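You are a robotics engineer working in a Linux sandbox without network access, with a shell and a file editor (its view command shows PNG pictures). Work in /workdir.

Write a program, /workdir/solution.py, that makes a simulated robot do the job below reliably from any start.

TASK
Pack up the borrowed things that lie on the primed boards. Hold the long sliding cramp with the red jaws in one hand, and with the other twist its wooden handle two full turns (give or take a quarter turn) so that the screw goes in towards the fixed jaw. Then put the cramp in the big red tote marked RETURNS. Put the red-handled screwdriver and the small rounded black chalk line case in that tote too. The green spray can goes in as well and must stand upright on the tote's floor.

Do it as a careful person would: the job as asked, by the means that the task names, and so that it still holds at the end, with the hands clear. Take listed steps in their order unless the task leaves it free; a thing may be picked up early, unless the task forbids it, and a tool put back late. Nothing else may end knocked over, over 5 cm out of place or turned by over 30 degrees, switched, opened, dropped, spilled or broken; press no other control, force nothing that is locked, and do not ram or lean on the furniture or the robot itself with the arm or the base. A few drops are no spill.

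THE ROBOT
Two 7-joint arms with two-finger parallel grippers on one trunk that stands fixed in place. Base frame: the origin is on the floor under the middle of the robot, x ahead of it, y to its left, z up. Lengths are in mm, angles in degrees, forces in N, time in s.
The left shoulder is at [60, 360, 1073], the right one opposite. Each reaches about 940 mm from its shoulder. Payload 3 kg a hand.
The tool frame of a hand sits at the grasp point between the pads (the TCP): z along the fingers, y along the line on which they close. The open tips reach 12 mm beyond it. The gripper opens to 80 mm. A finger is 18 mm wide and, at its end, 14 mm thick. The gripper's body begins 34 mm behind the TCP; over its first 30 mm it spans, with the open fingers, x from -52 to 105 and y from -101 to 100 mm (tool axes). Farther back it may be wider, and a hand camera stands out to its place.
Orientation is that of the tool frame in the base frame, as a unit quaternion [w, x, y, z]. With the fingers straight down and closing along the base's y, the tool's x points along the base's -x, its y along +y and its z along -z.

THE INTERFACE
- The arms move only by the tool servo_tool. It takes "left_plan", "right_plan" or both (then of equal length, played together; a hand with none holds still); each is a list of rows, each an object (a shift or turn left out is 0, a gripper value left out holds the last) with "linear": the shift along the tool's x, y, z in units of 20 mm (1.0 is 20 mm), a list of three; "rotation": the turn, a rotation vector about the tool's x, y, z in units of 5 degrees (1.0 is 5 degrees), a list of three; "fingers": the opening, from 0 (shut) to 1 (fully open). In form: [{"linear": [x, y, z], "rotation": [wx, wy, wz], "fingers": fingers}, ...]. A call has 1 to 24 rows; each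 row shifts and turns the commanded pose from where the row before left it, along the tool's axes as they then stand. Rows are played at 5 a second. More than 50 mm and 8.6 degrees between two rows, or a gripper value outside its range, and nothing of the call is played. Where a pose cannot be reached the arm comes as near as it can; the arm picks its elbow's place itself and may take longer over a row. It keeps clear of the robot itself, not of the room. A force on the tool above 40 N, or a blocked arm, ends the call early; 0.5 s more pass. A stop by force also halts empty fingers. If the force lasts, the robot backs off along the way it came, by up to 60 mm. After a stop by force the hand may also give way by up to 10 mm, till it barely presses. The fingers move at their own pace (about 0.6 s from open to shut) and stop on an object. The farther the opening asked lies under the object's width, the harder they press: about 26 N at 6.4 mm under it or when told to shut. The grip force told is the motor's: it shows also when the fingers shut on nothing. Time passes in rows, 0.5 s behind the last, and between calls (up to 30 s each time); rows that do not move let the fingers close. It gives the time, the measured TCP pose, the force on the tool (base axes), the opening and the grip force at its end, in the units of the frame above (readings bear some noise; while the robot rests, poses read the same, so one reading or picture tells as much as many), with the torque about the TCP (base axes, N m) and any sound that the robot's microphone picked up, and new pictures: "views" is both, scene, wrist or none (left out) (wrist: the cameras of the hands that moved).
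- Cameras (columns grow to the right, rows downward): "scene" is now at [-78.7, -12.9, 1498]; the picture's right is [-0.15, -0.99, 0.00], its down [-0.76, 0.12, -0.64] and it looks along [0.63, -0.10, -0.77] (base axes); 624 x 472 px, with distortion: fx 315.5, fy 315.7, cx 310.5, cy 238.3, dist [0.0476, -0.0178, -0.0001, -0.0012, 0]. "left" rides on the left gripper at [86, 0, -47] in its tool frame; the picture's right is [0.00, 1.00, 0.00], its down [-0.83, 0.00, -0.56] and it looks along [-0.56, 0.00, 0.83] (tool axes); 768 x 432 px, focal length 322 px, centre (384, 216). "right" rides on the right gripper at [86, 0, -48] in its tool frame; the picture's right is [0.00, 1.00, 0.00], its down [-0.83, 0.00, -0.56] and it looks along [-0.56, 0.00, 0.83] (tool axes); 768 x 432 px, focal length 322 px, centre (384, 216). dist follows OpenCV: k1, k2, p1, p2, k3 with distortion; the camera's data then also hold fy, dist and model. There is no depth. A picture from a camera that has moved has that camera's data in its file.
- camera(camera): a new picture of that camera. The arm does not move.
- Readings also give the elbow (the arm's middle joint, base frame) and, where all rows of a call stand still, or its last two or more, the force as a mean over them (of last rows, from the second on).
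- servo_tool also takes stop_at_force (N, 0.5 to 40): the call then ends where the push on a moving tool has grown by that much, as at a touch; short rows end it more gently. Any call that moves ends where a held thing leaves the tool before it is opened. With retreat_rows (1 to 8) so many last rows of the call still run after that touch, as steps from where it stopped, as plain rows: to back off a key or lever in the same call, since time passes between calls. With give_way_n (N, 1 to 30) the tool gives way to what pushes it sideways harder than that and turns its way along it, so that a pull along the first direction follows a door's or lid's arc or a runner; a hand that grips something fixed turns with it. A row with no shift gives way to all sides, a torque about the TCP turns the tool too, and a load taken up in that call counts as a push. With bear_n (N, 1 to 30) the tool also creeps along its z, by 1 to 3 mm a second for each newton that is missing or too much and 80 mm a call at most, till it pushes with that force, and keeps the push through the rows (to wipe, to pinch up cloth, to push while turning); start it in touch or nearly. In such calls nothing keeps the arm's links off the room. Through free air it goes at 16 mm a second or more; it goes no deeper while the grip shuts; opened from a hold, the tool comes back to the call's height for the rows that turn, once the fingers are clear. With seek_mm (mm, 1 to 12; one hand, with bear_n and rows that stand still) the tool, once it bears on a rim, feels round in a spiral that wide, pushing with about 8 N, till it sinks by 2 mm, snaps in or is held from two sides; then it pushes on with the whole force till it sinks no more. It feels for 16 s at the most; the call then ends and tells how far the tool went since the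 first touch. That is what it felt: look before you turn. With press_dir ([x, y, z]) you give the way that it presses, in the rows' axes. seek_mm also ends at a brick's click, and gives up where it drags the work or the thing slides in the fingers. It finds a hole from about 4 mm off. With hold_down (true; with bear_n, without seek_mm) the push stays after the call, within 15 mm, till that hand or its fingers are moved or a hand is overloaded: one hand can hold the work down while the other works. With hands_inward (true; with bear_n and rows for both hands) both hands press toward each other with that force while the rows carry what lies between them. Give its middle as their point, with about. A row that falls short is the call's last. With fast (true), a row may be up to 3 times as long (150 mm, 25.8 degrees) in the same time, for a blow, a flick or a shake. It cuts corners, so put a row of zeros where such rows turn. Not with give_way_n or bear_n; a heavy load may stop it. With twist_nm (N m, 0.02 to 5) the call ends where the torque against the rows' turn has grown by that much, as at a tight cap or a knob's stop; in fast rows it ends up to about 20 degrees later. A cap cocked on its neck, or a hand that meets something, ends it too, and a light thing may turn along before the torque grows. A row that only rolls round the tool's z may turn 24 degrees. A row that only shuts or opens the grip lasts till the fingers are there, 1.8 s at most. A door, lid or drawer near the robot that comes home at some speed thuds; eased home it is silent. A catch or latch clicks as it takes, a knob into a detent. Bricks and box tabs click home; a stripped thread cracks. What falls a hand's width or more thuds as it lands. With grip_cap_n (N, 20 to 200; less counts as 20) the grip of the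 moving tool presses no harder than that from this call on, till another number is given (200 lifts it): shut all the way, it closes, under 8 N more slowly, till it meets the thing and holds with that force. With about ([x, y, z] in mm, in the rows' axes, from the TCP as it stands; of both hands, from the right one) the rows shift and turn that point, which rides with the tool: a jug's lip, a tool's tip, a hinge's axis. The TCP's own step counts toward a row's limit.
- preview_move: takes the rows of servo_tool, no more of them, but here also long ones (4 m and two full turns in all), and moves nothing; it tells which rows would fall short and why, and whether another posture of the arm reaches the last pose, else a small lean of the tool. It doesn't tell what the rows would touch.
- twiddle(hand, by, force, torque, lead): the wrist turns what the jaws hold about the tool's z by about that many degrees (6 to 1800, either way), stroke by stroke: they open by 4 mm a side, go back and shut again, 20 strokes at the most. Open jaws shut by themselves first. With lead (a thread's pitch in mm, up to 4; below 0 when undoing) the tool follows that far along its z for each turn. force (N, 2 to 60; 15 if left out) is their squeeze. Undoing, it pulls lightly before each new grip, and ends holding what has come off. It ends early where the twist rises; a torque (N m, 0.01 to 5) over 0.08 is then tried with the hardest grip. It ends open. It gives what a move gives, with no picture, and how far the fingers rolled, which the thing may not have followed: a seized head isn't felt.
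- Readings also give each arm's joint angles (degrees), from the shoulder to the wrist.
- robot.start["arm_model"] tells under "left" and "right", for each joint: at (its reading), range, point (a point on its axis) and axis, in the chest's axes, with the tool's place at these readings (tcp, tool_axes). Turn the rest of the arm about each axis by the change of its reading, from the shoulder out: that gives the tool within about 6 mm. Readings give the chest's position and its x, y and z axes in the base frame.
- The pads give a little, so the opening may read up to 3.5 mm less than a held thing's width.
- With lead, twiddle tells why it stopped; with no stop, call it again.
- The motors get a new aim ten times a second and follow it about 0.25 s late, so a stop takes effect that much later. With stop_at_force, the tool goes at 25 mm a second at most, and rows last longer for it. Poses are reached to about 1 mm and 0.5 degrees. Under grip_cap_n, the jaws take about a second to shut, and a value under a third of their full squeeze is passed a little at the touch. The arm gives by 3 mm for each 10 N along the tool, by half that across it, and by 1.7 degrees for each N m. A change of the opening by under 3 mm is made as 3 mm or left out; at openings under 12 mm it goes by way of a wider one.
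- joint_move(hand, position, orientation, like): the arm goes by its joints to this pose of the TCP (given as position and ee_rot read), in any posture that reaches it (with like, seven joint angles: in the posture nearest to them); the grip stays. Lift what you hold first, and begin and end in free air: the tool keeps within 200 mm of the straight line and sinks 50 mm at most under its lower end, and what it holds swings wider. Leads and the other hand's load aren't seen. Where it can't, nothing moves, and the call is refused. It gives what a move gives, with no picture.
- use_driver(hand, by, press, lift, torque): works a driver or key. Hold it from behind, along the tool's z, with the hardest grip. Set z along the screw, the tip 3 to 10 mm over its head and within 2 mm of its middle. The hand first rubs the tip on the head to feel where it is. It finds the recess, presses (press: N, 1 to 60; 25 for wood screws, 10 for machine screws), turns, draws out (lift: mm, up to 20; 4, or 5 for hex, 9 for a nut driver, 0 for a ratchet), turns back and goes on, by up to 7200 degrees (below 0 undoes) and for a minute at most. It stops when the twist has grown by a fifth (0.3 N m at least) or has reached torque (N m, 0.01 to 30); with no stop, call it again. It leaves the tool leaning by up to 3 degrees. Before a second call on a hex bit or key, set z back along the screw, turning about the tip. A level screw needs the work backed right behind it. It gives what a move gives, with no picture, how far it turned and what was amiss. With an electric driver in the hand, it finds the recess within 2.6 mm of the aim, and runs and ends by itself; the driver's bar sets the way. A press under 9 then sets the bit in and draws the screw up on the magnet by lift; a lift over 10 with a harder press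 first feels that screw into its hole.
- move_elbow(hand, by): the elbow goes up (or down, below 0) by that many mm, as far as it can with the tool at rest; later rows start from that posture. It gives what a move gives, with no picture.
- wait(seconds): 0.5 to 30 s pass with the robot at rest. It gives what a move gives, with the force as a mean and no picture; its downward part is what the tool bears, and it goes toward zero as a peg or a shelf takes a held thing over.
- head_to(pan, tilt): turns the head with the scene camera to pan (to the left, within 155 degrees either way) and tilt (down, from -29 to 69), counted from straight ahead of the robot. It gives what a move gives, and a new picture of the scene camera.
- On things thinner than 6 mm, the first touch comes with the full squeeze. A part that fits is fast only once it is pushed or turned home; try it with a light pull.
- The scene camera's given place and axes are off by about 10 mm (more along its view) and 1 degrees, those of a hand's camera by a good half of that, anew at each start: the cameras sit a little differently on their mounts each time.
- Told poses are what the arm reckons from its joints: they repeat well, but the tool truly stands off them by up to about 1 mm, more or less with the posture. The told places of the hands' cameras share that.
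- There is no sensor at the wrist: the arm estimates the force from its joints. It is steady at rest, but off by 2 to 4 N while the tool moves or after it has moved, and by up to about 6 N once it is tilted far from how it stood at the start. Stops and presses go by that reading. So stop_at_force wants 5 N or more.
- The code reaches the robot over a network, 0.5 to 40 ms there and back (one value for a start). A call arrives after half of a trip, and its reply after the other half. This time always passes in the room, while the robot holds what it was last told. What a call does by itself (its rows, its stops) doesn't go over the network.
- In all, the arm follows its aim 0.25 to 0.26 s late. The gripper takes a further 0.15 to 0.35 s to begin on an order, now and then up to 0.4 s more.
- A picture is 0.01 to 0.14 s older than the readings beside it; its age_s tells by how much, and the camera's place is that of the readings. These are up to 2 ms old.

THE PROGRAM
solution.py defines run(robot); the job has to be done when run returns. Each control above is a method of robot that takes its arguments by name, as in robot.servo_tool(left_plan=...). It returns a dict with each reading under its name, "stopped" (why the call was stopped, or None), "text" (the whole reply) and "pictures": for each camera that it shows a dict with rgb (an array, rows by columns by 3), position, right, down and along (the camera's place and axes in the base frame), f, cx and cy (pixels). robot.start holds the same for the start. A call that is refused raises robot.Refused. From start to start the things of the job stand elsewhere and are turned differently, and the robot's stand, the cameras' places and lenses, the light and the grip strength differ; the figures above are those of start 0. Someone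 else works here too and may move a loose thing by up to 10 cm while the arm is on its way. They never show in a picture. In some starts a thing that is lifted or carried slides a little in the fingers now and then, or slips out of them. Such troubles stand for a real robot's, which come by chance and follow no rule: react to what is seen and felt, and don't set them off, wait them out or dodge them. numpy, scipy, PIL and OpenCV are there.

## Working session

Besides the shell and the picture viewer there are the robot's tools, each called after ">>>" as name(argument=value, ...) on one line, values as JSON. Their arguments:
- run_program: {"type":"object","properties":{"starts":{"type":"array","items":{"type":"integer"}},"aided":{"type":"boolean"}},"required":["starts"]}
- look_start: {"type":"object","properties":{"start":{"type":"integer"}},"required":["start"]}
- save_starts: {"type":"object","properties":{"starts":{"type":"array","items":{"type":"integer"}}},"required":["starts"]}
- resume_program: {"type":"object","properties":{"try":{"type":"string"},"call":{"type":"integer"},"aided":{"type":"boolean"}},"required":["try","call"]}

Start 0 reads:
t: 0.0
left_position: [576.0, 306.3, 1282.5]
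left_ee_rot: [-0.001, 0.0, 1.0, 0.0]
left_contact_force: [0.0, 0.0, 0.0]
left_ft_torque: [0.0, 0.0, 0.0]
left_width: 80.1
left_grip_force: 0.0
left_joint angles: [5.1, -5.8, 0.7, 94.1, 0.1, 91.9, 5.9]
left_elbow: [110.0, 353.8, 1396.1]
right_position: [451.5, -176.4, 1327.1]
right_ee_rot: [0.0, -0.001, 1.0, 0.0]
right_contact_force: [0.0, 0.0, 0.0]
right_ft_torque: [0.0, 0.0, 0.0]
right_width: 80.1
right_grip_force: 0.0
right_joint angles: [13.9, -19.1, 8.6, 100.8, 2.9, 98.1, 22.3]
right_elbow: [31.0, -354.1, 1398.2]
chest position: [0.1, -0.3, 1073.0]
chest axes: [[1.0, 0.0, 0.0], [0.0, 1.0, 0.0], [0.0, 0.0, 1.0]]
head pan, tilt: [-8.6, 50.4]
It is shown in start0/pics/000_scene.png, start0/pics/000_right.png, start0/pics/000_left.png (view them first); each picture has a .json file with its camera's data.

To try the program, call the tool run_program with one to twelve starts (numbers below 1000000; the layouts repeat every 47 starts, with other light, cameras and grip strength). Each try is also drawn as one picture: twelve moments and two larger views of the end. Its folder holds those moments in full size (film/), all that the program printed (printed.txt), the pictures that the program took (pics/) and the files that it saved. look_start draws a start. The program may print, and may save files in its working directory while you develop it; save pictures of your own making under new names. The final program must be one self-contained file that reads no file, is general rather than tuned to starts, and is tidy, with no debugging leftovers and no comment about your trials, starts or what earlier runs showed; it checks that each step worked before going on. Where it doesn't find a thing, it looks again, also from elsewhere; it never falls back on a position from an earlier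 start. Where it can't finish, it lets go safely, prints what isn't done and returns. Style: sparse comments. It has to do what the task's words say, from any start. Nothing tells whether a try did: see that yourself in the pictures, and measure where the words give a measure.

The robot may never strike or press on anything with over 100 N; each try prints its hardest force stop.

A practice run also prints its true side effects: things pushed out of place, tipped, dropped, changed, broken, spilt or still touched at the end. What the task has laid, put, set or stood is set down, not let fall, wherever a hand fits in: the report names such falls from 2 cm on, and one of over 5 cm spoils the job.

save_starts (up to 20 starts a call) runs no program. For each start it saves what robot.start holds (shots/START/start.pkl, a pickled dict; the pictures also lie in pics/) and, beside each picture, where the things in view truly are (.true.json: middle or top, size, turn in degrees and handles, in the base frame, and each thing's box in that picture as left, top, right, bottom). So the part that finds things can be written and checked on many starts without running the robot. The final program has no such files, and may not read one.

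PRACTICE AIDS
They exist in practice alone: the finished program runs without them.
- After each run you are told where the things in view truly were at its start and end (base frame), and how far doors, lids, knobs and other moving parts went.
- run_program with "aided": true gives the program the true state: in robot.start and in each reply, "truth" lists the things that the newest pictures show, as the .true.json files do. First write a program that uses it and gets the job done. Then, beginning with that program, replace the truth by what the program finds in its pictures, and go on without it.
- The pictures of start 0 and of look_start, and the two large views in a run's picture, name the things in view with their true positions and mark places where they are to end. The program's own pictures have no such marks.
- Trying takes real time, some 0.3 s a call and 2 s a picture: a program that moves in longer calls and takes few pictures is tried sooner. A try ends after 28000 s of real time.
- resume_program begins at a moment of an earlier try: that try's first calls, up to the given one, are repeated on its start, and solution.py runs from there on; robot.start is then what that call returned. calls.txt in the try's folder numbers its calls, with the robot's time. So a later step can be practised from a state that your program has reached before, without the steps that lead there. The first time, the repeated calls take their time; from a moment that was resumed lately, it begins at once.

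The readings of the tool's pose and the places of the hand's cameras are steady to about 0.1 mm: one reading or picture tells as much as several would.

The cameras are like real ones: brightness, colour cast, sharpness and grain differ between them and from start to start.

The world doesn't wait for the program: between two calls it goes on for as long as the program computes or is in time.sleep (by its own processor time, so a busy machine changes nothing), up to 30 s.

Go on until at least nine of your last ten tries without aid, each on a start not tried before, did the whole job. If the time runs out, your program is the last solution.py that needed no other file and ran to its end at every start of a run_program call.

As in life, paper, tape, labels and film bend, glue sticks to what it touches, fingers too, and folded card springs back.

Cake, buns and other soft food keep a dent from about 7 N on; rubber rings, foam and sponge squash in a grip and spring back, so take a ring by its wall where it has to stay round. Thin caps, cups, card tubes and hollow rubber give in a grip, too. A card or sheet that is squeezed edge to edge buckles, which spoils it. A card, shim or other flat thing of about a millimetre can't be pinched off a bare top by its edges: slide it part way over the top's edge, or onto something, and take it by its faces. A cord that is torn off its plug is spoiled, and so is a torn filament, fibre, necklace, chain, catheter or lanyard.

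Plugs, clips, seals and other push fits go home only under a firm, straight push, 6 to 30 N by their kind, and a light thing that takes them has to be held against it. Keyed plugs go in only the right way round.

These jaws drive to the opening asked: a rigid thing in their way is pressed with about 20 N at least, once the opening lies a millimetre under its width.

```bash
cd /workdir; ls -laR . | head -50; cat start0/pics/*.json; nproc; free -g; python3 -c "import sys, numpy, scipy, cv2; print(sys.version, numpy.__version__, scipy.__version__, cv2.__version__)"; pip list 2>/dev/null
```

```text
.:
total 16
drwxr-xr-x  4 agent agent 4096 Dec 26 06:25 .
drwxr-xr-x 22 root  root  4096 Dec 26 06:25 ..
drwxr-xr-x  2 agent agent 4096 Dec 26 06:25 pics
drwxr-xr-x  3 agent agent 4096 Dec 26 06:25 start0

./pics:
total 8
drwxr-xr-x 2 agent agent 4096 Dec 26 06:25 .
drwxr-xr-x 4 agent agent 4096 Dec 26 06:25 ..

./start0:
total 12
drwxr-xr-x 3 agent agent 4096 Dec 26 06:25 .
drwxr-xr-x 4 agent agent 4096 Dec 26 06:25 ..
drwxr-xr-x 2 agent agent 4096 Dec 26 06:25 pics

./start0/pics:
total 1260
drwxr-xr-x 2 agent agent   4096 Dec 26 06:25 .
drwxr-xr-x 3 agent agent   4096 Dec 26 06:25 ..
-rw-r--r-- 1 agent agent    195 Jan  1  1970 000_left.json
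-rw-r--r-- 1 agent agent 380805 Jan  1  1970 000_left.png
-rw-r--r-- 1 agent agent    192 Jan  1  1970 000_right.json
-rw-r--r-- 1 agent agent 486520 Jan  1  1970 000_right.png
-rw-r--r-- 1 agent agent    277 Jan  1  1970 000_scene.json
-rw-r--r-- 1 agent agent 397467 Jan  1  1970 000_scene.png
{"position": [490.5, 306.8, 1329.6], "right": [-0.0023, 1.0, -0.0017], "down": [0.8289, 0.0029, 0.5595], "along": [0.5595, -0.0001, -0.8289], "f": 321.8, "cx": 384.0, "cy": 216.0, "age_s": 0.031}{"position": [366.1, -177.5, 1374.5], "right": [-0.0035, 1.0, -0.001], "down": [0.8278, 0.0035, 0.561], "along": [0.561, 0.0011, -0.8278], "f": 321.8, "cx": 384.0, "cy": 216.0, "age_s": 0.032}{"position": [-78.7, -12.9, 1498.0], "right": [-0.1498, -0.9887, 0.0], "down": [-0.7616, 0.1154, -0.6377], "along": [0.6305, -0.0955, -0.7703], "f": 315.5, "cx": 310.5, "cy": 238.3, "fy": 315.7, "dist": [0.0476, -0.0178, -0.0001, -0.0012, 0], "model": "radial", "age_s": 0.028}2
               total        used        free      shared  buff/cache   available
Mem:               3           0           3           0           0           3
Swap:              0           0           0
3.13.15 (main, Aug  5 2026, 12:25:43) [GCC 15.3.0] 2.3.5 1.16.1 4.12.0
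```

View /workdir/start0/pics/000_scene.png

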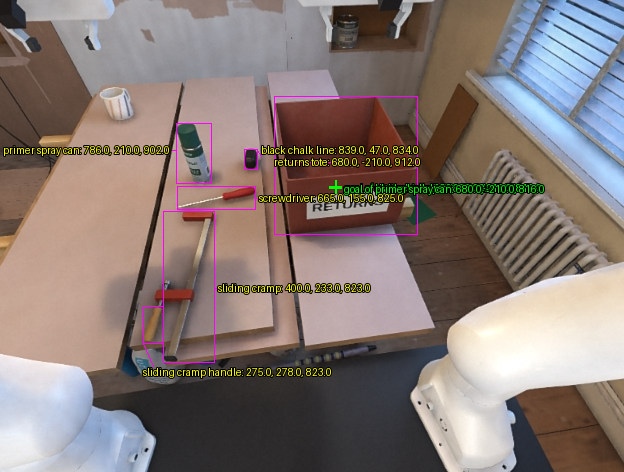

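View /workdir/start0/pics/000_right.png

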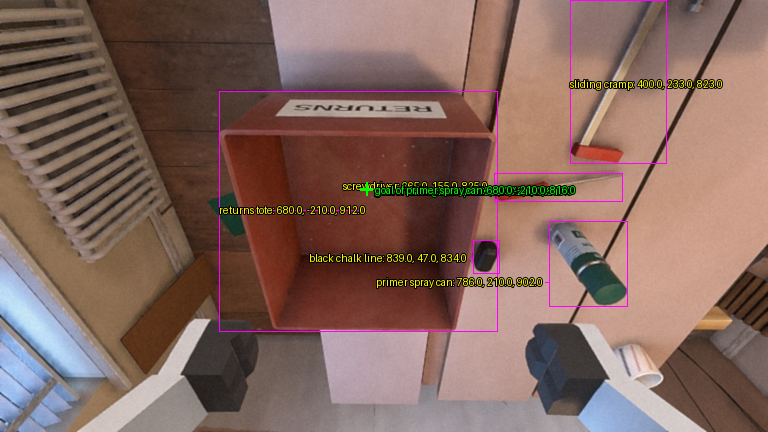

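View /workdir/start0/pics/000_left.png

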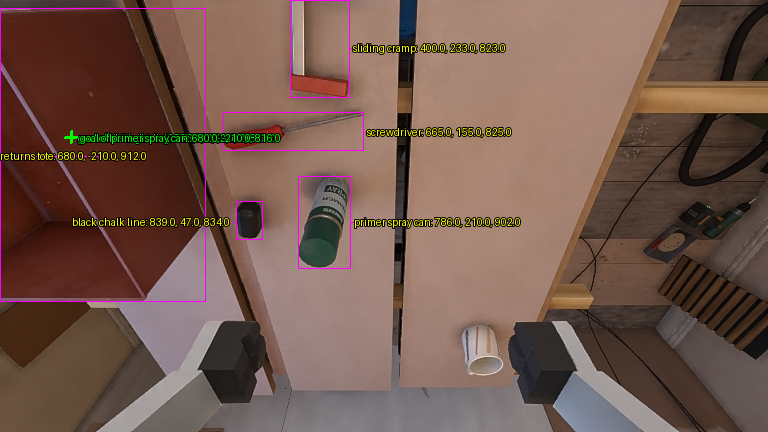

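>>> save_starts(starts=[0,1,2,3,4,5,6,7,8,9,10,11,12,13,14,15,16,17,18,19])

```text
shots/0: start.pkl, pics/000_scene.true.json, pics/000_right.true.json, pics/000_left.true.json
shots/1: start.pkl, pics/000_scene.true.json, pics/000_right.true.json, pics/000_left.true.json
shots/2: start.pkl, pics/000_scene.true.json, pics/000_right.true.json, pics/000_left.true.json
shots/3: start.pkl, pics/000_scene.true.json, pics/000_right.true.json, pics/000_left.true.json
shots/4: start.pkl, pics/000_scene.true.json, pics/000_right.true.json, pics/000_left.true.json
shots/5: start.pkl, pics/000_scene.true.json, pics/000_right.true.json, pics/000_left.true.json
shots/6: start.pkl, pics/000_scene.true.json, pics/000_right.true.json, pics/000_left.true.json
shots/7: start.pkl, pics/000_scene.true.json, pics/000_right.true.json, pics/000_left.true.json
shots/8: start.pkl, pics/000_scene.true.json, pics/000_right.true.json, pics/000_left.true.json
shots/9: start.pkl, pics/000_scene.true.json, pics/000_right.true.json, pics/000_left.true.json
shots/10: start.pkl, pics/000_scene.true.json, pics/000_right.true.json, pics/000_left.true.json
shots/11: start.pkl, pics/000_scene.true.json, pics/000_right.true.json, pics/000_left.true.json
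shots/12: start.pkl, pics/000_scene.true.json, pics/000_right.true.json, pics/000_left.true.json
shots/13: start.pkl, pics/000_scene.true.json, pics/000_right.true.json, pics/000_left.true.json
shots/14: start.pkl, pics/000_scene.true.json, pics/000_right.true.json, pics/000_left.true.json
shots/15: start.pkl, pics/000_scene.true.json, pics/000_right.true.json, pics/000_left.true.json
shots/16: start.pkl, pics/000_scene.true.json, pics/000_right.true.json, pics/000_left.true.json
shots/17: start.pkl, pics/000_scene.true.json, pics/000_right.true.json, pics/000_left.true.json
shots/18: start.pkl, pics/000_scene.true.json, pics/000_right.true.json, pics/000_left.true.json
shots/19: start.pkl, pics/000_scene.true.json, pics/000_right.true.json, pics/000_left.true.json
```

```bash
cd /workdir; ls shots/0 shots/0/pics; cat shots/0/pics/*.true.json; python3 -c "
import pickle
d=pickle.load(open('shots/0/start.pkl','rb'))
for k,v in d.items():
    if k=='pictures':
        for c,p in v.items(): print(c,{a:(b if a!='rgb' else b.shape) for a,b in p.items()})
    else: print(k,repr(v))
"
```

```text
shots/0:
pics
start.pkl

shots/0/pics:
000_left.json
000_left.png
000_left.true.json
000_right.json
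000_right.png
000_right.true.json
000_scene.json
000_scene.png
000_scene.true.json
{"time_s": 0.0, "things": [{"name": "sliding cramp", "centre": [400.0, 233.0, 823.0], "size": [421.0, 85.0, 22.0], "yaw": 172.0, "tilt": 0, "foot_top_z": [812.0, 834.0], "box": [290, 0, 349, 97]}, {"name": "sliding cramp handle", "centre": [275.0, 278.0, 823.0], "moves": "turns", "axis": [0.99, -0.13, 0.0], "pivot": [315.0, 273.0, 823.0], "now": 0.0, "shut_open": [0.0, 2880.0]}, {"name": "returns tote", "centre": [680.0, -210.0, 912.0], "size": [320.0, 360.0, 200.0], "yaw": -90.0, "tilt": 0, "foot_top_z": [812.0, 1012.0], "box": [0, 8, 205, 301]}, {"name": "screwdriver", "centre": [665.0, 155.0, 825.0], "size": [234.0, 26.0, 26.0], "yaw": 102.0, "tilt": 0, "foot_top_z": [812.0, 838.0], "box": [223, 112, 363, 150]}, {"name": "black chalk line", "centre": [839.0, 47.0, 834.0], "size": [70.0, 40.0, 45.0], "yaw": 171.0, "tilt": 0, "foot_top_z": [812.0, 857.0], "box": [236, 201, 262, 239]}, {"name": "primer spray can", "centre": [786.0, 210.0, 902.0], "size": [56.0, 56.0, 180.0], "yaw": -129.0, "tilt": 0, "foot_top_z": [812.0, 992.0], "box": [298, 176, 350, 268]}, {"name": "tote", "top": [680.0, -210.0, 816.0], "size": [312.0, 352.0], "yaw": -90.0}]}{"time_s": 0.0, "things": [{"name": "sliding cramp", "centre": [400.0, 233.0, 823.0], "size": [421.0, 85.0, 22.0], "yaw": 172.0, "tilt": 0, "foot_top_z": [812.0, 834.0], "box": [570, 0, 666, 163]}, {"name": "sliding cramp handle", "centre": [275.0, 278.0, 823.0], "moves": "turns", "axis": [0.99, -0.13, 0.0], "pivot": [315.0, 273.0, 823.0], "now": 0.0, "shut_open": [0.0, 2880.0]}, {"name": "returns tote", "centre": [680.0, -210.0, 912.0], "size": [320.0, 360.0, 200.0], "yaw": -90.0, "tilt": 0, "foot_top_z": [812.0, 1012.0], "box": [219, 91, 497, 331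]}, {"name": "screwdriver", "centre": [665.0, 155.0, 825.0], "size": [234.0, 26.0, 26.0], "yaw": 102.0, "tilt": 0, "foot_top_z": [812.0, 838.0], "box": [494, 173, 622, 201]}, {"name": "black chalk line", "centre": [839.0, 47.0, 834.0], "size": [70.0, 40.0, 45.0], "yaw": 171.0, "tilt": 0, "foot_top_z": [812.0, 857.0], "box": [473, 240, 499, 273]}, {"name": "primer spray can", "centre": [786.0, 210.0, 902.0], "size": [56.0, 56.0, 180.0], "yaw": -129.0, "tilt": 0, "foot_top_z": [812.0, 992.0], "box": [549, 221, 627, 306]}, {"name": "tote", "top": [680.0, -210.0, 816.0], "size": [312.0, 352.0], "yaw": -90.0}]}{"time_s": 0.0, "things": [{"name": "sliding cramp", "centre": [400.0, 233.0, 823.0], "size": [421.0, 85.0, 22.0], "yaw": 172.0, "tilt": 0, "foot_top_z": [812.0, 834.0], "box": [163, 211, 214, 362]}, {"name": "sliding cramp handle", "centre": [275.0, 278.0, 823.0], "moves": "turns", "axis": [0.99, -0.13, 0.0], "pivot": [315.0, 273.0, 823.0], "now": 0.0, "shut_open": [0.0, 2880.0], "box": [143, 306, 163, 343]}, {"name": "returns tote", "centre": [680.0, -210.0, 912.0], "size": [320.0, 360.0, 200.0], "yaw": -90.0, "tilt": 0, "foot_top_z": [812.0, 1012.0], "box": [274, 96, 417, 234]}, {"name": "screwdriver", "centre": [665.0, 155.0, 825.0], "size": [234.0, 26.0, 26.0], "yaw": 102.0, "tilt": 0, "foot_top_z": [812.0, 838.0], "box": [177, 186, 255, 209]}, {"name": "black chalk line", "centre": [839.0, 47.0, 834.0], "size": [70.0, 40.0, 45.0], "yaw": 171.0, "tilt": 0, "foot_top_z": [812.0, 857.0], "box": [244, 149, 257, 169]}, {"name": "primer spray can", "centre": [786.0, 210.0, 902.0], "size": [56.0, 56.0, 180.0], "yaw": -129.0, "tilt": 0, "foot_top_z": [812.0, 992.0], "box": [176, 123, 211, 183]}, {"name": "tote", "top": [680.0, -210.0, 816.0], "size": [312.0, 352.0], "yaw":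 -90.0}]}stopped None
text 't: 0.0\nleft_position: [576.0, 306.3, 1282.5]\nleft_ee_rot: [-0.001, 0.0, 1.0, 0.0]\nleft_contact_force: [0.0, 0.0, 0.0]\nleft_ft_torque: [0.0, 0.0, 0.0]\nleft_width: 80.1\nleft_grip_force: 0.0\nleft_joint angles: [5.1, -5.8, 0.7, 94.1, 0.1, 91.9, 5.9]\nleft_elbow: [110.0, 353.8, 1396.1]\nright_position: [451.5, -176.4, 1327.1]\nright_ee_rot: [0.0, -0.001, 1.0, 0.0]\nright_contact_force: [0.0, 0.0, 0.0]\nright_ft_torque: [0.0, 0.0, 0.0]\nright_width: 80.1\nright_grip_force: 0.0\nright_joint angles: [13.9, -19.1, 8.6, 100.8, 2.9, 98.1, 22.3]\nright_elbow: [31.0, -354.1, 1398.2]\nchest position: [0.1, -0.3, 1073.0]\nchest axes: [[1.0, 0.0, 0.0], [0.0, 1.0, 0.0], [0.0, 0.0, 1.0]]\nhead pan, tilt: [-8.6, 50.4]'
t 0.0
left_position [576.0, 306.3, 1282.5]
left_ee_rot [-0.001, 0.0, 1.0, 0.0]
left_contact_force [0.0, 0.0, 0.0]
left_ft_torque [0.0, 0.0, 0.0]
left_width 80.1
left_grip_force 0.0
left_joint angles [5.1, -5.8, 0.7, 94.1, 0.1, 91.9, 5.9]
left_elbow [110.0, 353.8, 1396.1]
right_position [451.5, -176.4, 1327.1]
right_ee_rot [0.0, -0.001, 1.0, 0.0]
right_contact_force [0.0, 0.0, 0.0]
right_ft_torque [0.0, 0.0, 0.0]
right_width 80.1
right_grip_force 0.0
right_joint angles [13.9, -19.1, 8.6, 100.8, 2.9, 98.1, 22.3]
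right_elbow [31.0, -354.1, 1398.2]
chest position [0.1, -0.3, 1073.0]
chest axes [[1.0, 0.0, 0.0], [0.0, 1.0, 0.0], [0.0, 0.0, 1.0]]
head pan, tilt [-8.6, 50.4]
scene {'position': array([ -78.7,  -12.9, 1498. ]), 'right': array([-0.1498, -0.9887,  0.    ]), 'down': array([-0.7616,  0.1154, -0.6377]), 'along': array([ 0.6305, -0.0955, -0.7703]), 'f': 315.5, 'cx': 310.5, 'cy': 238.3, 'fy': 315.7, 'dist': array([ 0.0476, -0.0178, -0.0001, -0.0012,  0.    ]), 'model': 'radial', 'age_s': 0.028, 'rgb': (472, 624, 3)}
right {'position': array([ 366.1, -177.5, 1374.5]), 'right': array([-0.0035,  1.    , -0.001 ]), 'down': array([0.8278, 0.0035, 0.561 ]), 'along': array([ 0.561 ,  0.0011, -0.8278]), 'f': 321.8, 'cx': 384.0, 'cy': 216.0, 'age_s': 0.032, 'rgb': (432, 768, 3)}
left {'position': array([ 490.5,  306.8, 1329.6]), 'right': array([-0.0023,  1.    , -0.0017]), 'down': array([0.8289, 0.0029, 0.5595]), 'along': array([ 5.595e-01, -1.000e-04, -8.289e-01]), 'f': 321.8, 'cx': 384.0, 'cy': 216.0, 'age_s': 0.031, 'rgb': (432, 768, 3)}
arm_model {'left': {'at': [5.13, -5.81, 0.75, 94.07, 0.1, 91.89, 5.88], 'range': [[-164.0, 164.0], [-99.0, 99.0], [-164.0, 164.0], [6.0, 174.0], [-164.0, 164.0], [-33.0, 179.0], [-209.0, 119.0]], 'point': [[60.0, 360.0, 0.0], [60.0, 360.0, 0.0], [28.1, 362.9, 314.4], [109.8, 354.5, 322.7], [489.1, 315.3, 416.9], [489.1, 315.3, 416.9], [576.3, 306.3, 309.6]], 'axis': [[0.0, 0.0, -1.0], [0.0894, 0.996, 0.0], [0.1008, -0.0091, -0.9949], [0.1023, 0.9948, 0.0013], [-0.9943, 0.1023, -0.0304], [0.1024, 0.9947, -0.0003], [0.0026, 0.0001, 1.0]], 'slides': [False, False, False, False, False, False, False], 'tcp': [576.1, 306.3, 209.6], 'tool_axes': [[-1.0, -0.0001, 0.0026], [-0.0001, 1.0, -0.0001], [-0.0026, -0.0001, -1.0]]}, 'right': {'at': [13.88, -19.15,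 8.6, 100.83, 2.87, 98.13, 22.33], 'range': [[-164.0, 164.0], [-99.0, 99.0], [-164.0, 164.0], [6.0, 174.0], [-164.0, 164.0], [-33.0, 179.0], [-209.0, 119.0]], 'point': [[60.0, -360.0, 0.0], [60.0, -360.0, 0.0], [-40.6, -384.9, 298.5], [31.2, -354.4, 325.3], [370.4, -210.1, 461.0], [370.4, -210.1, 461.0], [451.7, -176.5, 353.9]], 'axis': [[0.0, 0.0, 1.0], [-0.2399, 0.9708, 0.0], [-0.3184, -0.0787, 0.9447], [-0.3743, 0.926, -0.049], [0.9152, 0.3775, 0.141], [-0.3813, 0.9244, 0.0006], [-0.0007, 0.0004, -1.0]], 'slides': [False, False, False, False, False, False, False], 'tcp': [451.6, -176.5, 253.9], 'tool_axes': [[-1.0, -0.0014, 0.0007], [-0.0015, 1.0, 0.0004], [-0.0007, 0.0004, -1.0]]}}
```

>>> save_starts(starts=[20,21,22,23,24,25,26,27,28,29,30,31,32,33,34,35,36,37,38,39])

```text
shots/20: start.pkl, pics/000_scene.true.json, pics/000_right.true.json, pics/000_left.true.json
shots/21: start.pkl, pics/000_scene.true.json, pics/000_right.true.json, pics/000_left.true.json
shots/22: start.pkl, pics/000_scene.true.json, pics/000_right.true.json, pics/000_left.true.json
shots/23: start.pkl, pics/000_scene.true.json, pics/000_right.true.json, pics/000_left.true.json
shots/24: start.pkl, pics/000_scene.true.json, pics/000_right.true.json, pics/000_left.true.json
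shots/25: start.pkl, pics/000_scene.true.json, pics/000_right.true.json, pics/000_left.true.json
shots/26: start.pkl, pics/000_scene.true.json, pics/000_right.true.json, pics/000_left.true.json
shots/27: start.pkl, pics/000_scene.true.json, pics/000_right.true.json, pics/000_left.true.json
shots/28: start.pkl, pics/000_scene.true.json, pics/000_right.true.json, pics/000_left.true.json
shots/29: start.pkl, pics/000_scene.true.json, pics/000_right.true.json, pics/000_left.true.json
shots/30: start.pkl, pics/000_scene.true.json, pics/000_right.true.json, pics/000_left.true.json
shots/31: start.pkl, pics/000_scene.true.json, pics/000_right.true.json, pics/000_left.true.json
shots/32: start.pkl, pics/000_scene.true.json, pics/000_right.true.json, pics/000_left.true.json
shots/33: start.pkl, pics/000_scene.true.json, pics/000_right.true.json, pics/000_left.true.json
shots/34: start.pkl, pics/000_scene.true.json, pics/000_right.true.json, pics/000_left.true.json
shots/35: start.pkl, pics/000_scene.true.json, pics/000_right.true.json, pics/000_left.true.json
shots/36: start.pkl, pics/000_scene.true.json, pics/000_right.true.json, pics/000_left.true.json
shots/37: start.pkl, pics/000_scene.true.json, pics/000_right.true.json, pics/000_left.true.json
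shots/38: start.pkl, pics/000_scene.true.json, pics/000_right.true.json, pics/000_left.true.json
shots/39: start.pkl, pics/000_scene.true.json, pics/000_right.true.json, pics/000_left.true.json
```

>>> save_starts(starts=[40,41,42,43,44,45,46])

```text
shots/40: start.pkl, pics/000_scene.true.json, pics/000_right.true.json, pics/000_left.true.json
shots/41: start.pkl, pics/000_scene.true.json, pics/000_right.true.json, pics/000_left.true.json
shots/42: start.pkl, pics/000_scene.true.json, pics/000_right.true.json, pics/000_left.true.json
shots/43: start.pkl, pics/000_scene.true.json, pics/000_right.true.json, pics/000_left.true.json
shots/44: start.pkl, pics/000_scene.true.json, pics/000_right.true.json, pics/000_left.true.json
shots/45: start.pkl, pics/000_scene.true.json, pics/000_right.true.json, pics/000_left.true.json
shots/46: start.pkl, pics/000_scene.true.json, pics/000_right.true.json, pics/000_left.true.json
```

```bash
cd /workdir; cat > tab.py <<'E'
import json,pickle,glob
for s in range(47):
    T={}
    for c in ['scene','left','right']:
        for t in json.load(open(f'shots/{s}/pics/000_{c}.true.json'))['things']:
            T.setdefault(t['name'],t)
    d=pickle.load(open(f'shots/{s}/start.pkl','rb'))
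    o=f'{s:2d} '
    for n in ['sliding cramp','returns tote','screwdriver','black chalk line','primer spray can']:
        t=T.get(n)
        if t: o+=f"| {[int(x) for x in t['centre']]} {int(t['yaw'])} "
        else: o+='| -- '
    h=T.get('sliding cramp handle')
    print(o, [int(x) for x in h['pivot']], h['now'], set(T)-{'sliding cramp','returns tote','screwdriver','black chalk line','primer spray can','tote','sliding cramp handle'})
    if s<47: print('     ',[ [int(x) for x in T[n]['size']] for n in ['sliding cramp','returns tote','screwdriver','black chalk line','primer spray can'] if n in T], d['left_position'],d['right_position'],d['chest position'],d['head pan, tilt'])
E
python3 tab.py
python3 -c "
from PIL import Image
for k in range(4):
    W=Image.new('RGB',(624*3,472*4))
    for i in range(12):
        s=k*12+i
        if s<47: W.paste(Image.open(f'shots/{s}/pics/000_scene.png'),(624*(i%3),472*(i//3)))
    W.save(f'pics/m{k}.png')
"
```

```text
 0 | [400, 233, 823] 172 | [680, -210, 912] -90 | [665, 155, 825] 102 | [839, 47, 834] 171 | [786, 210, 902] -129  [315, 273, 823] 0.0 set()
      [[421, 85, 22], [320, 360, 200], [234, 26, 26], [70, 40, 45], [56, 56, 180]] [576.0, 306.3, 1282.5] [451.5, -176.4, 1327.1] [0.1, -0.3, 1073.0] [-8.6, 50.4]
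 1 | [400, 121, 821] -90 | [680, -260, 912] -90 | [645, 48, 824] -175 | [806, 158, 834] 17 | [886, 6, 902] -161  [372, 30, 825] 0.0 set()
      [[421, 85, 22], [320, 360, 200], [234, 26, 26], [70, 40, 45], [56, 56, 180]] [515.5, 192.6, 1302.1] [479.1, -239.2, 1270.3] [-0.2, 0.1, 1073.0] [-1.7, 41.2]
 2 | [417, 103, 823] -175 | [680, -210, 912] -90 | [649, 271, 825] -168 | [814, 83, 834] 33 | [814, 298, 902] -175  [324, 123, 823] 0.0 set()
      [[421, 85, 22], [320, 360, 200], [234, 26, 26], [70, 40, 45], [56, 56, 180]] [585.6, 328.7, 1241.6] [587.3, -190.5, 1283.4] [-0.0, 0.1, 1072.9] [-8.6, 49.9]
 3 | [390, 73, 823] -172 | [680, -210, 912] -90 | [755, 202, 825] 5 | [559, 216, 834] -172 | [714, 293, 902] -90  [297, 88, 823] 0.0 set()
      [[421, 85, 22], [320, 360, 200], [234, 26, 26], [70, 40, 45], [56, 56, 180]] [468.1, 243.9, 1323.3] [469.5, -123.9, 1310.8] [0.2, 0.2, 1073.0] [0.7, 46.2]
 4 | [400, 121, 821] -90 | [680, -260, 912] -90 | [551, 190, 824] -45 | [780, 172, 834] 118 | [936, 106, 902] 178  [372, 30, 825] 0.0 set()
      [[421, 85, 22], [320, 360, 200], [234, 26, 26], [70, 40, 45], [56, 56, 180]] [521.2, 266.6, 1270.6] [483.5, -222.8, 1323.8] [0.1, 0.1, 1072.9] [-1.6, 45.4]
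 5 | [400, 171, 821] -90 | [680, -210, 912] -90 | [539, 225, 824] 108 | [902, 113, 834] 3 | [925, 187, 902] -170  [372, 81, 825] 0.0 set()
      [[421, 85, 22], [320, 360, 200], [234, 26, 26], [70, 40, 45], [56, 56, 180]] [487.3, 308.3, 1296.4] [468.4, -125.8, 1226.0] [-0.1, -0.2, 1073.0] [3.6, 45.3]
 6 | [353, 174, 823] 56 | [680, -210, 912] -90 | [561, 166, 825] -95 | [840, 136, 834] 164 | [702, 199, 902] 50  [426, 233, 823] 0.0 set()
      [[421, 85, 22], [320, 360, 200], [234, 26, 26], [70, 40, 45], [56, 56, 180]] [571.2, 278.1, 1290.0] [466.4, -132.6, 1300.0] [0.0, -0.1, 1073.0] [6.0, 50.3]
 7 | [400, 171, 821] -90 | [680, -210, 912] -90 | [539, 147, 824] 78 | [814, 251, 834] 98 | [925, 89, 902] -67  [372, 80, 825] 0.0 {'sliding cramp jaw', 'sliding cramp pad'}
      [[421, 85, 22], [320, 360, 200], [234, 26, 26], [70, 40, 45], [56, 56, 180]] [493.8, 216.1, 1236.4] [627.3, -225.7, 1272.2] [-0.0, 0.0, 1073.0] [5.2, 42.1]
 8 | [400, 171, 821] -90 | [680, -210, 912] -90 | [721, 221, 824] -96 | [640, 244, 834] 52 | [752, 42, 902] 155  [372, 81, 825] 0.0 set()
      [[421, 85, 22], [320, 360, 200], [234, 26, 26], [70, 40, 45], [56, 56, 180]] [501.5, 220.5, 1326.4] [451.2, -179.0, 1323.0] [-0.1, 0.0, 1073.0] [-4.5, 42.6]
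 9 | [400, 171, 821] -90 | [680, -210, 912] -90 | [659, 239, 824] 67 | [833, 66, 834] -154 | [758, 207, 902] 79  [372, 81, 825] 0.0 set()
      [[421, 85, 22], [320, 360, 200], [234, 26, 26], [70, 40, 45], [56, 56, 180]] [509.8, 289.8, 1313.7] [468.5, -126.3, 1227.0] [0.1, -0.0, 1072.9] [-0.1, 46.1]
10 | [400, 71, 821] -90 | [680, -310, 912] -90 | [760, 120, 824] -84 | [493, 8, 834] 77 | [670, 141, 902] -158  [372, -19, 825] 0.0 set()
      [[421, 85, 22], [320, 360, 200], [234, 26, 26], [70, 40, 45], [56, 56, 180]] [438.6, 206.6, 1307.7] [634.6, -256.6, 1265.7] [0.3, -0.1, 1073.1] [-9.9, 49.9]
11 | [365, 67, 823] 120 | [680, -310, 912] -90 | [690, 100, 825] 90 | [874, 12, 834] 69 | [759, 149, 902] 101  [344, 160, 823] 0.0 set()
      [[421, 85, 22], [320, 360, 200], [234, 26, 26], [70, 40, 45], [56, 56, 180]] [487.4, 223.7, 1289.9] [481.1, -246.4, 1293.2] [-0.0, 0.1, 1073.0] [-11.4, 46.8]
12 | [400, 121, 821] -90 | [680, -260, 912] -90 | [581, 74, 824] -51 | [736, 221, 834] 139 | [990, 180, 902] 60  [372, 30, 825] 0.0 set()
      [[421, 85, 22], [320, 360, 200], [234, 26, 26], [70, 40, 45], [56, 56, 180]] [559.8, 141.6, 1311.6] [587.3, -312.0, 1270.2] [0.1, -0.0, 1073.0] [-9.9, 45.4]
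13 | [400, 271, 821] -90 | [680, -110, 912] -90 | [561, 229, 824] -142 | [818, 252, 834] -115 | [950, 201, 902] -42  [372, 180, 825] 0.0 set()
      [[421, 85, 22], [320, 360, 200], [234, 26, 26], [70, 40, 45], [56, 56, 180]] [411.2, 349.5, 1285.5] [508.5, -135.6, 1259.0] [-0.1, -0.1, 1073.0] [14.2, 48.9]
14 | [400, 121, 821] -90 | [680, -260, 912] -90 | [612, 201, 824] -43 | [546, 49, 834] 82 | [849, 109, 902] 46  [372, 30, 825] 0.0 set()
      [[421, 85, 22], [320, 360, 200], [234, 26, 26], [70, 40, 45], [56, 56, 180]] [445.3, 193.7, 1312.3] [605.1, -279.6, 1281.1] [0.1, 0.0, 1073.0] [2.1, 37.5]
15 | [400, 221, 821] -90 | [680, -160, 912] -90 | [504, 284, 824] -75 | [628, 115, 834] -118 | [760, 101, 902] 86  [372, 130, 825] 0.0 set()
      [[421, 85, 22], [320, 360, 200], [234, 26, 26], [70, 40, 45], [56, 56, 180]] [570.9, 352.3, 1250.2] [500.4, -175.1, 1298.0] [-0.2, 0.1, 1073.2] [0.3, 47.6]
16 | [379, 196, 823] 40 | [680, -210, 912] -90 | [717, 285, 825] 161 | [712, 163, 834] -119 | [847, 154, 902] 156  [466, 233, 823] 0.0 set()
      [[421, 85, 22], [320, 360, 200], [234, 26, 26], [70, 40, 45], [56, 56, 180]] [599.8, 285.4, 1310.5] [473.4, -102.5, 1328.1] [-0.0, 0.1, 1072.9] [0.7, 47.3]
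17 | [418, 211, 823] -54 | [730, -160, 912] -90 | [642, 261, 825] -81 | [836, 97, 834] 150 | [785, 237, 902] -34  [448, 122, 823] 0.0 set()
      [[421, 85, 22], [320, 360, 200], [234, 26, 26], [70, 40, 45], [56, 56, 180]] [543.3, 329.9, 1233.2] [472.2, -109.4, 1259.0] [0.0, 0.1, 1073.2] [10.4, 42.3]
18 | [400, 121, 821] -90 | [680, -260, 912] -90 | [619, 179, 824] -86 | [677, -2, 834] 63 | [823, 141, 902] -89  [372, 30, 825] 0.0 set()
      [[421, 85, 22], [320, 360, 200], [234, 26, 26], [70, 40, 45], [56, 56, 180]] [497.6, 250.3, 1301.1] [610.9, -252.4, 1238.5] [-0.1, 0.1, 1072.9] [-2.2, 46.6]
19 | [379, 118, 821] -102 | [680, -260, 912] -90 | [555, 83, 824] -90 | [826, 145, 834] -155 | [611, 120, 902] -81  [333, 35, 824] 0.0 set()
      [[421, 85, 22], [320, 360, 200], [234, 26, 26], [70, 40, 45], [56, 56, 180]] [628.4, 228.2, 1233.0] [477.7, -247.4, 1228.3] [-0.2, -0.0, 1072.8] [-4.2, 43.6]
20 | [400, 121, 821] -90 | [680, -260, 912] -90 | [647, 153, 824] 152 | [904, 63, 834] 84 | [990, 30, 902] -141  [372, 30, 825] 0.0 set()
      [[421, 85, 22], [320, 360, 200], [234, 26, 26], [70, 40, 45], [56, 56, 180]] [555.5, 137.2, 1283.3] [494.0, -246.4, 1327.2] [0.1, -0.0, 1072.9] [2.7, 44.4]
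21 | [400, 221, 821] -90 | [680, -160, 912] -90 | [550, 284, 824] 130 | [717, 225, 834] -107 | [843, 166, 902] -110  [372, 131, 825] 0.0 set()
      [[421, 85, 22], [320, 360, 200], [234, 26, 26], [70, 40, 45], [56, 56, 180]] [525.4, 275.2, 1301.6] [582.0, -124.3, 1288.1] [0.2, -0.1, 1072.9] [0.5, 49.9]
22 | [400, 171, 821] -90 | [680, -210, 912] -90 | [619, 274, 824] -31 | [629, 83, 834] 162 | [896, 164, 902] -106  [372, 80, 825] 0.0 set()
      [[421, 85, 22], [320, 360, 200], [234, 26, 26], [70, 40, 45], [56, 56, 180]] [546.8, 303.6, 1303.9] [510.7, -197.2, 1328.9] [0.0, 0.1, 1073.0] [1.6, 38.5]
23 | [571, 135, 823] -19 | [680, -210, 912] -90 | [607, 299, 825] -5 | [875, 127, 834] -124 | [839, 231, 902] -38  [647, 79, 823] 0.0 {'sliding cramp jaw', 'sliding cramp pad'}
      [[421, 85, 22], [320, 360, 200], [234, 26, 26], [70, 40, 45], [56, 56, 180]] [612.5, 284.3, 1225.4] [639.7, -269.4, 1243.9] [-0.1, -0.1, 1073.1] [-1.4, 39.8]
24 | [400, 171, 821] -90 | [680, -210, 912] -90 | [582, 55, 825] -163 | [872, 108, 834] -17 | [771, 160, 902] -143  [372, 81, 825] 0.0 set()
      [[421, 85, 22], [320, 360, 200], [234, 26, 26], [70, 40, 45], [56, 56, 180]] [498.0, 295.5, 1307.7] [468.0, -127.5, 1272.1] [-0.2, -0.0, 1072.9] [4.2, 50.0]
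25 | [450, 121, 821] -90 | [730, -260, 912] -90 | [582, 192, 824] -74 | [819, 142, 834] 157 | [680, 23, 902] 119  [422, 30, 825] 0.0 set()
      [[421, 85, 22], [320, 360, 200], [234, 26, 26], [70, 40, 45], [56, 56, 180]] [568.3, 211.1, 1272.2] [642.8, -201.9, 1238.2] [0.1, 0.0, 1072.9] [5.0, 35.6]
26 | [361, 166, 821] -90 | [680, -210, 912] -90 | [576, 79, 825] -177 | [819, 84, 834] 10 | [805, 282, 902] 143  [332, 76, 825] 0.0 set()
      [[421, 85, 22], [320, 360, 200], [234, 26, 26], [70, 40, 45], [56, 56, 180]] [473.5, 250.4, 1298.9] [551.7, -139.9, 1254.7] [-0.0, -0.1, 1073.1] [2.8, 46.3]
27 | [366, -124, 823] -56 | [680, -510, 912] -90 | [561, -123, 825] -88 | [637, -120, 834] 135 | [966, -222, 902] -150  [392, -215, 823] 0.0 set()
      [[421, 85, 22], [320, 360, 200], [234, 26, 26], [70, 40, 45], [56, 56, 180]] [410.5, -11.6, 1332.8] [484.3, -400.1, 1317.2] [0.1, 0.2, 1073.0] [-22.8, 45.3]
28 | [400, 371, 821] -90 | [680, -10, 912] -90 | [607, 420, 825] 14 | [627, 336, 834] -11 | [950, 270, 902] 31  [372, 280, 825] 0.0 {'sliding cramp jaw', 'sliding cramp pad'}
      [[421, 85, 22], [320, 360, 200], [234, 26, 26], [70, 40, 45], [56, 56, 180]] [366.7, 375.3, 1253.2] [528.8, 32.0, 1247.3] [-0.1, 0.0, 1073.2] [17.6, 46.0]
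29 | [450, 171, 821] -90 | [730, -210, 912] -90 | [599, 160, 824] -60 | [941, 196, 834] -102 | [725, 154, 902] 53  [422, 80, 825] 0.0 {'sliding cramp jaw', 'sliding cramp pad'}
      [[421, 85, 22], [320, 360, 200], [234, 26, 26], [70, 40, 45], [56, 56, 180]] [519.0, 222.7, 1236.4] [518.6, -213.4, 1241.7] [0.1, -0.2, 1073.0] [5.3, 36.6]
30 | [406, 123, 823] 52 | [730, -260, 912] -90 | [722, 139, 825] 177 | [816, 23, 834] -128 | [803, 219, 902] -72  [483, 177, 823] 0.0 set()
      [[421, 85, 22], [320, 360, 200], [234, 26, 26], [70, 40, 45], [56, 56, 180]] [515.4, 254.9, 1275.4] [615.5, -223.1, 1289.7] [0.2, 0.2, 1073.1] [-0.5, 44.4]
31 | [400, 271, 821] -90 | [680, -110, 912] -90 | [632, 353, 824] -29 | [824, 162, 834] -106 | [945, 270, 902] -53  [372, 180, 825] 0.0 set()
      [[421, 85, 22], [320, 360, 200], [234, 26, 26], [70, 40, 45], [56, 56, 180]] [518.6, 434.3, 1300.9] [477.8, -84.7, 1323.3] [-0.2, 0.2, 1073.0] [3.7, 44.7]
32 | [400, 171, 821] -90 | [680, -210, 912] -90 | [576, 176, 824] 90 | [625, 164, 834] 103 | [798, 206, 902] -167  [372, 80, 825] 0.0 set()
      [[421, 85, 22], [320, 360, 200], [234, 26, 26], [70, 40, 45], [56, 56, 180]] [571.0, 288.6, 1319.8] [557.3, -209.5, 1324.6] [-0.0, 0.1, 1072.9] [1.3, 48.9]
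33 | [438, 44, 823] 8 | [680, -260, 912] -90 | [622, 198, 825] 177 | [826, 134, 834] -6 | [719, 27, 902] 150  [531, 29, 823] 0.0 set()
      [[421, 85, 22], [320, 360, 200], [234, 26, 26], [70, 40, 45], [56, 56, 180]] [501.9, 241.6, 1313.5] [473.6, -252.0, 1313.3] [0.1, 0.0, 1073.1] [-0.6, 43.4]
34 | [371, 271, 821] -93 | [680, -110, 912] -90 | [593, 180, 824] 32 | [797, 272, 834] 17 | [978, 284, 902] 27  [339, 182, 825] 0.0 set()
      [[421, 85, 22], [320, 360, 200], [234, 26, 26], [70, 40, 45], [56, 56, 180]] [502.8, 308.9, 1294.4] [595.2, -126.2, 1271.6] [0.0, 0.0, 1073.0] [11.8, 48.3]
35 | [449, 164, 823] -58 | [680, -210, 912] -90 | [770, 217, 825] 7 | [645, 99, 834] -110 | [786, 59, 902] -84  [473, 73, 823] 0.0 set()
      [[421, 85, 22], [320, 360, 200], [234, 26, 26], [70, 40, 45], [56, 56, 180]] [522.5, 261.1, 1291.0] [618.0, -256.4, 1233.8] [-0.0, 0.1, 1073.1] [-2.8, 42.1]
36 | [353, 271, 821] 103 | [680, -110, 912] -90 | [522, 302, 824] 102 | [642, 260, 834] -150 | [969, 297, 902] -93  [360, 365, 825] 0.0 set()
      [[421, 85, 22], [320, 360, 200], [234, 26, 26], [70, 40, 45], [56, 56, 180]] [477.7, 344.2, 1260.5] [578.8, -104.5, 1254.7] [-0.0, -0.2, 1073.0] [6.5, 51.6]
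37 | [400, 221, 821] -90 | [680, -160, 912] -90 | [615, 161, 824] -95 | [886, 204, 834] 78 | [731, 291, 902] -174  [372, 130, 825] 0.0 {'sliding cramp jaw'}
      [[421, 85, 22], [320, 360, 200], [234, 26, 26], [70, 40, 45], [56, 56, 180]] [533.8, 297.0, 1224.7] [476.5, -93.8, 1321.7] [-0.1, -0.0, 1073.1] [2.5, 48.8]
38 | [400, 171, 821] -90 | [680, -210, 912] -90 | [634, 214, 825] 8 | [523, 109, 834] -83 | [969, 245, 902] -15  [372, 80, 825] 0.0 set()
      [[421, 85, 22], [320, 360, 200], [234, 26, 26], [70, 40, 45], [56, 56, 180]] [475.3, 324.0, 1309.6] [456.6, -163.8, 1329.6] [0.0, -0.2, 1072.9] [9.9, 46.3]
39 | [400, 171, 821] -90 | [680, -210, 912] -90 | [548, 90, 824] -53 | [718, 246, 834] -50 | [856, 172, 902] -113  [372, 81, 825] 0.0 set()
      [[421, 85, 22], [320, 360, 200], [234, 26, 26], [70, 40, 45], [56, 56, 180]] [553.6, 340.2, 1292.9] [572.3, -215.7, 1263.8] [-0.1, 0.0, 1073.1] [2.0, 51.6]
40 | [450, 171, 821] -90 | [730, -210, 912] -90 | [590, 203, 824] -109 | [739, 128, 834] -4 | [900, 167, 902] 112  [422, 81, 825] 0.0 set()
      [[421, 85, 22], [320, 360, 200], [234, 26, 26], [70, 40, 45], [56, 56, 180]] [543.2, 269.3, 1235.8] [463.4, -144.2, 1305.9] [0.1, -0.0, 1073.0] [4.6, 38.7]
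41 | [400, 221, 821] -90 | [680, -160, 912] -90 | [737, 264, 825] 24 | [701, 143, 834] 90 | [938, 106, 902] -90  [372, 130, 825] 0.0 set()
      [[421, 85, 22], [320, 360, 200], [234, 26, 26], [70, 40, 45], [56, 56, 180]] [548.6, 303.8, 1224.6] [475.1, -98.8, 1250.3] [-0.1, 0.0, 1073.0] [1.8, 46.1]
42 | [400, 171, 821] -90 | [680, -210, 912] -90 | [533, 201, 824] 87 | [695, 191, 834] 9 | [961, 227, 902] -115  [372, 80, 825] 0.0 set()
      [[421, 85, 22], [320, 360, 200], [234, 26, 26], [70, 40, 45], [56, 56, 180]] [586.8, 303.8, 1283.1] [525.3, -139.1, 1321.0] [-0.0, -0.2, 1073.0] [2.8, 38.0]
43 | [400, 171, 821] -90 | [680, -210, 912] -90 | [580, 153, 824] -82 | [644, 114, 834] 92 | [880, 53, 902] 17  [372, 81, 825] 0.0 set()
      [[421, 85, 22], [320, 360, 200], [234, 26, 26], [70, 40, 45], [56, 56, 180]] [585.8, 354.8, 1315.4] [455.2, -167.6, 1304.9] [-0.2, 0.1, 1072.9] [0.0, 36.8]
44 | [377, 129, 821] -64 | [730, -260, 912] -90 | [587, 157, 824] -71 | [756, 81, 834] 139 | [910, 225, 902] -80  [391, 35, 825] 0.0 set()
      [[421, 85, 22], [320, 360, 200], [234, 26, 26], [70, 40, 45], [56, 56, 180]] [496.8, 300.8, 1317.2] [562.4, -193.1, 1240.1] [0.0, 0.0, 1073.2] [-2.2, 42.3]
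45 | [400, 171, 821] -90 | [680, -210, 912] -90 | [598, 233, 824] 143 | [645, 95, 834] 166 | [806, 238, 902] -10  [372, 80, 825] 0.0 set()
      [[421, 85, 22], [320, 360, 200], [234, 26, 26], [70, 40, 45], [56, 56, 180]] [506.5, 277.7, 1315.7] [640.1, -198.3, 1225.0] [-0.1, 0.1, 1073.1] [0.3, 42.6]
46 | [400, 171, 821] -90 | [680, -210, 912] -90 | [608, 147, 824] -14 | [483, 47, 834] 90 | [859, 130, 902] 148  [372, 81, 825] 0.0 set()
      [[421, 85, 22], [320, 360, 200], [234, 26, 26], [70, 40, 45], [56, 56, 180]] [474.2, 253.9, 1330.1] [570.3, -241.0, 1263.8] [-0.1, 0.0, 1073.0] [-3.1, 39.6]
```

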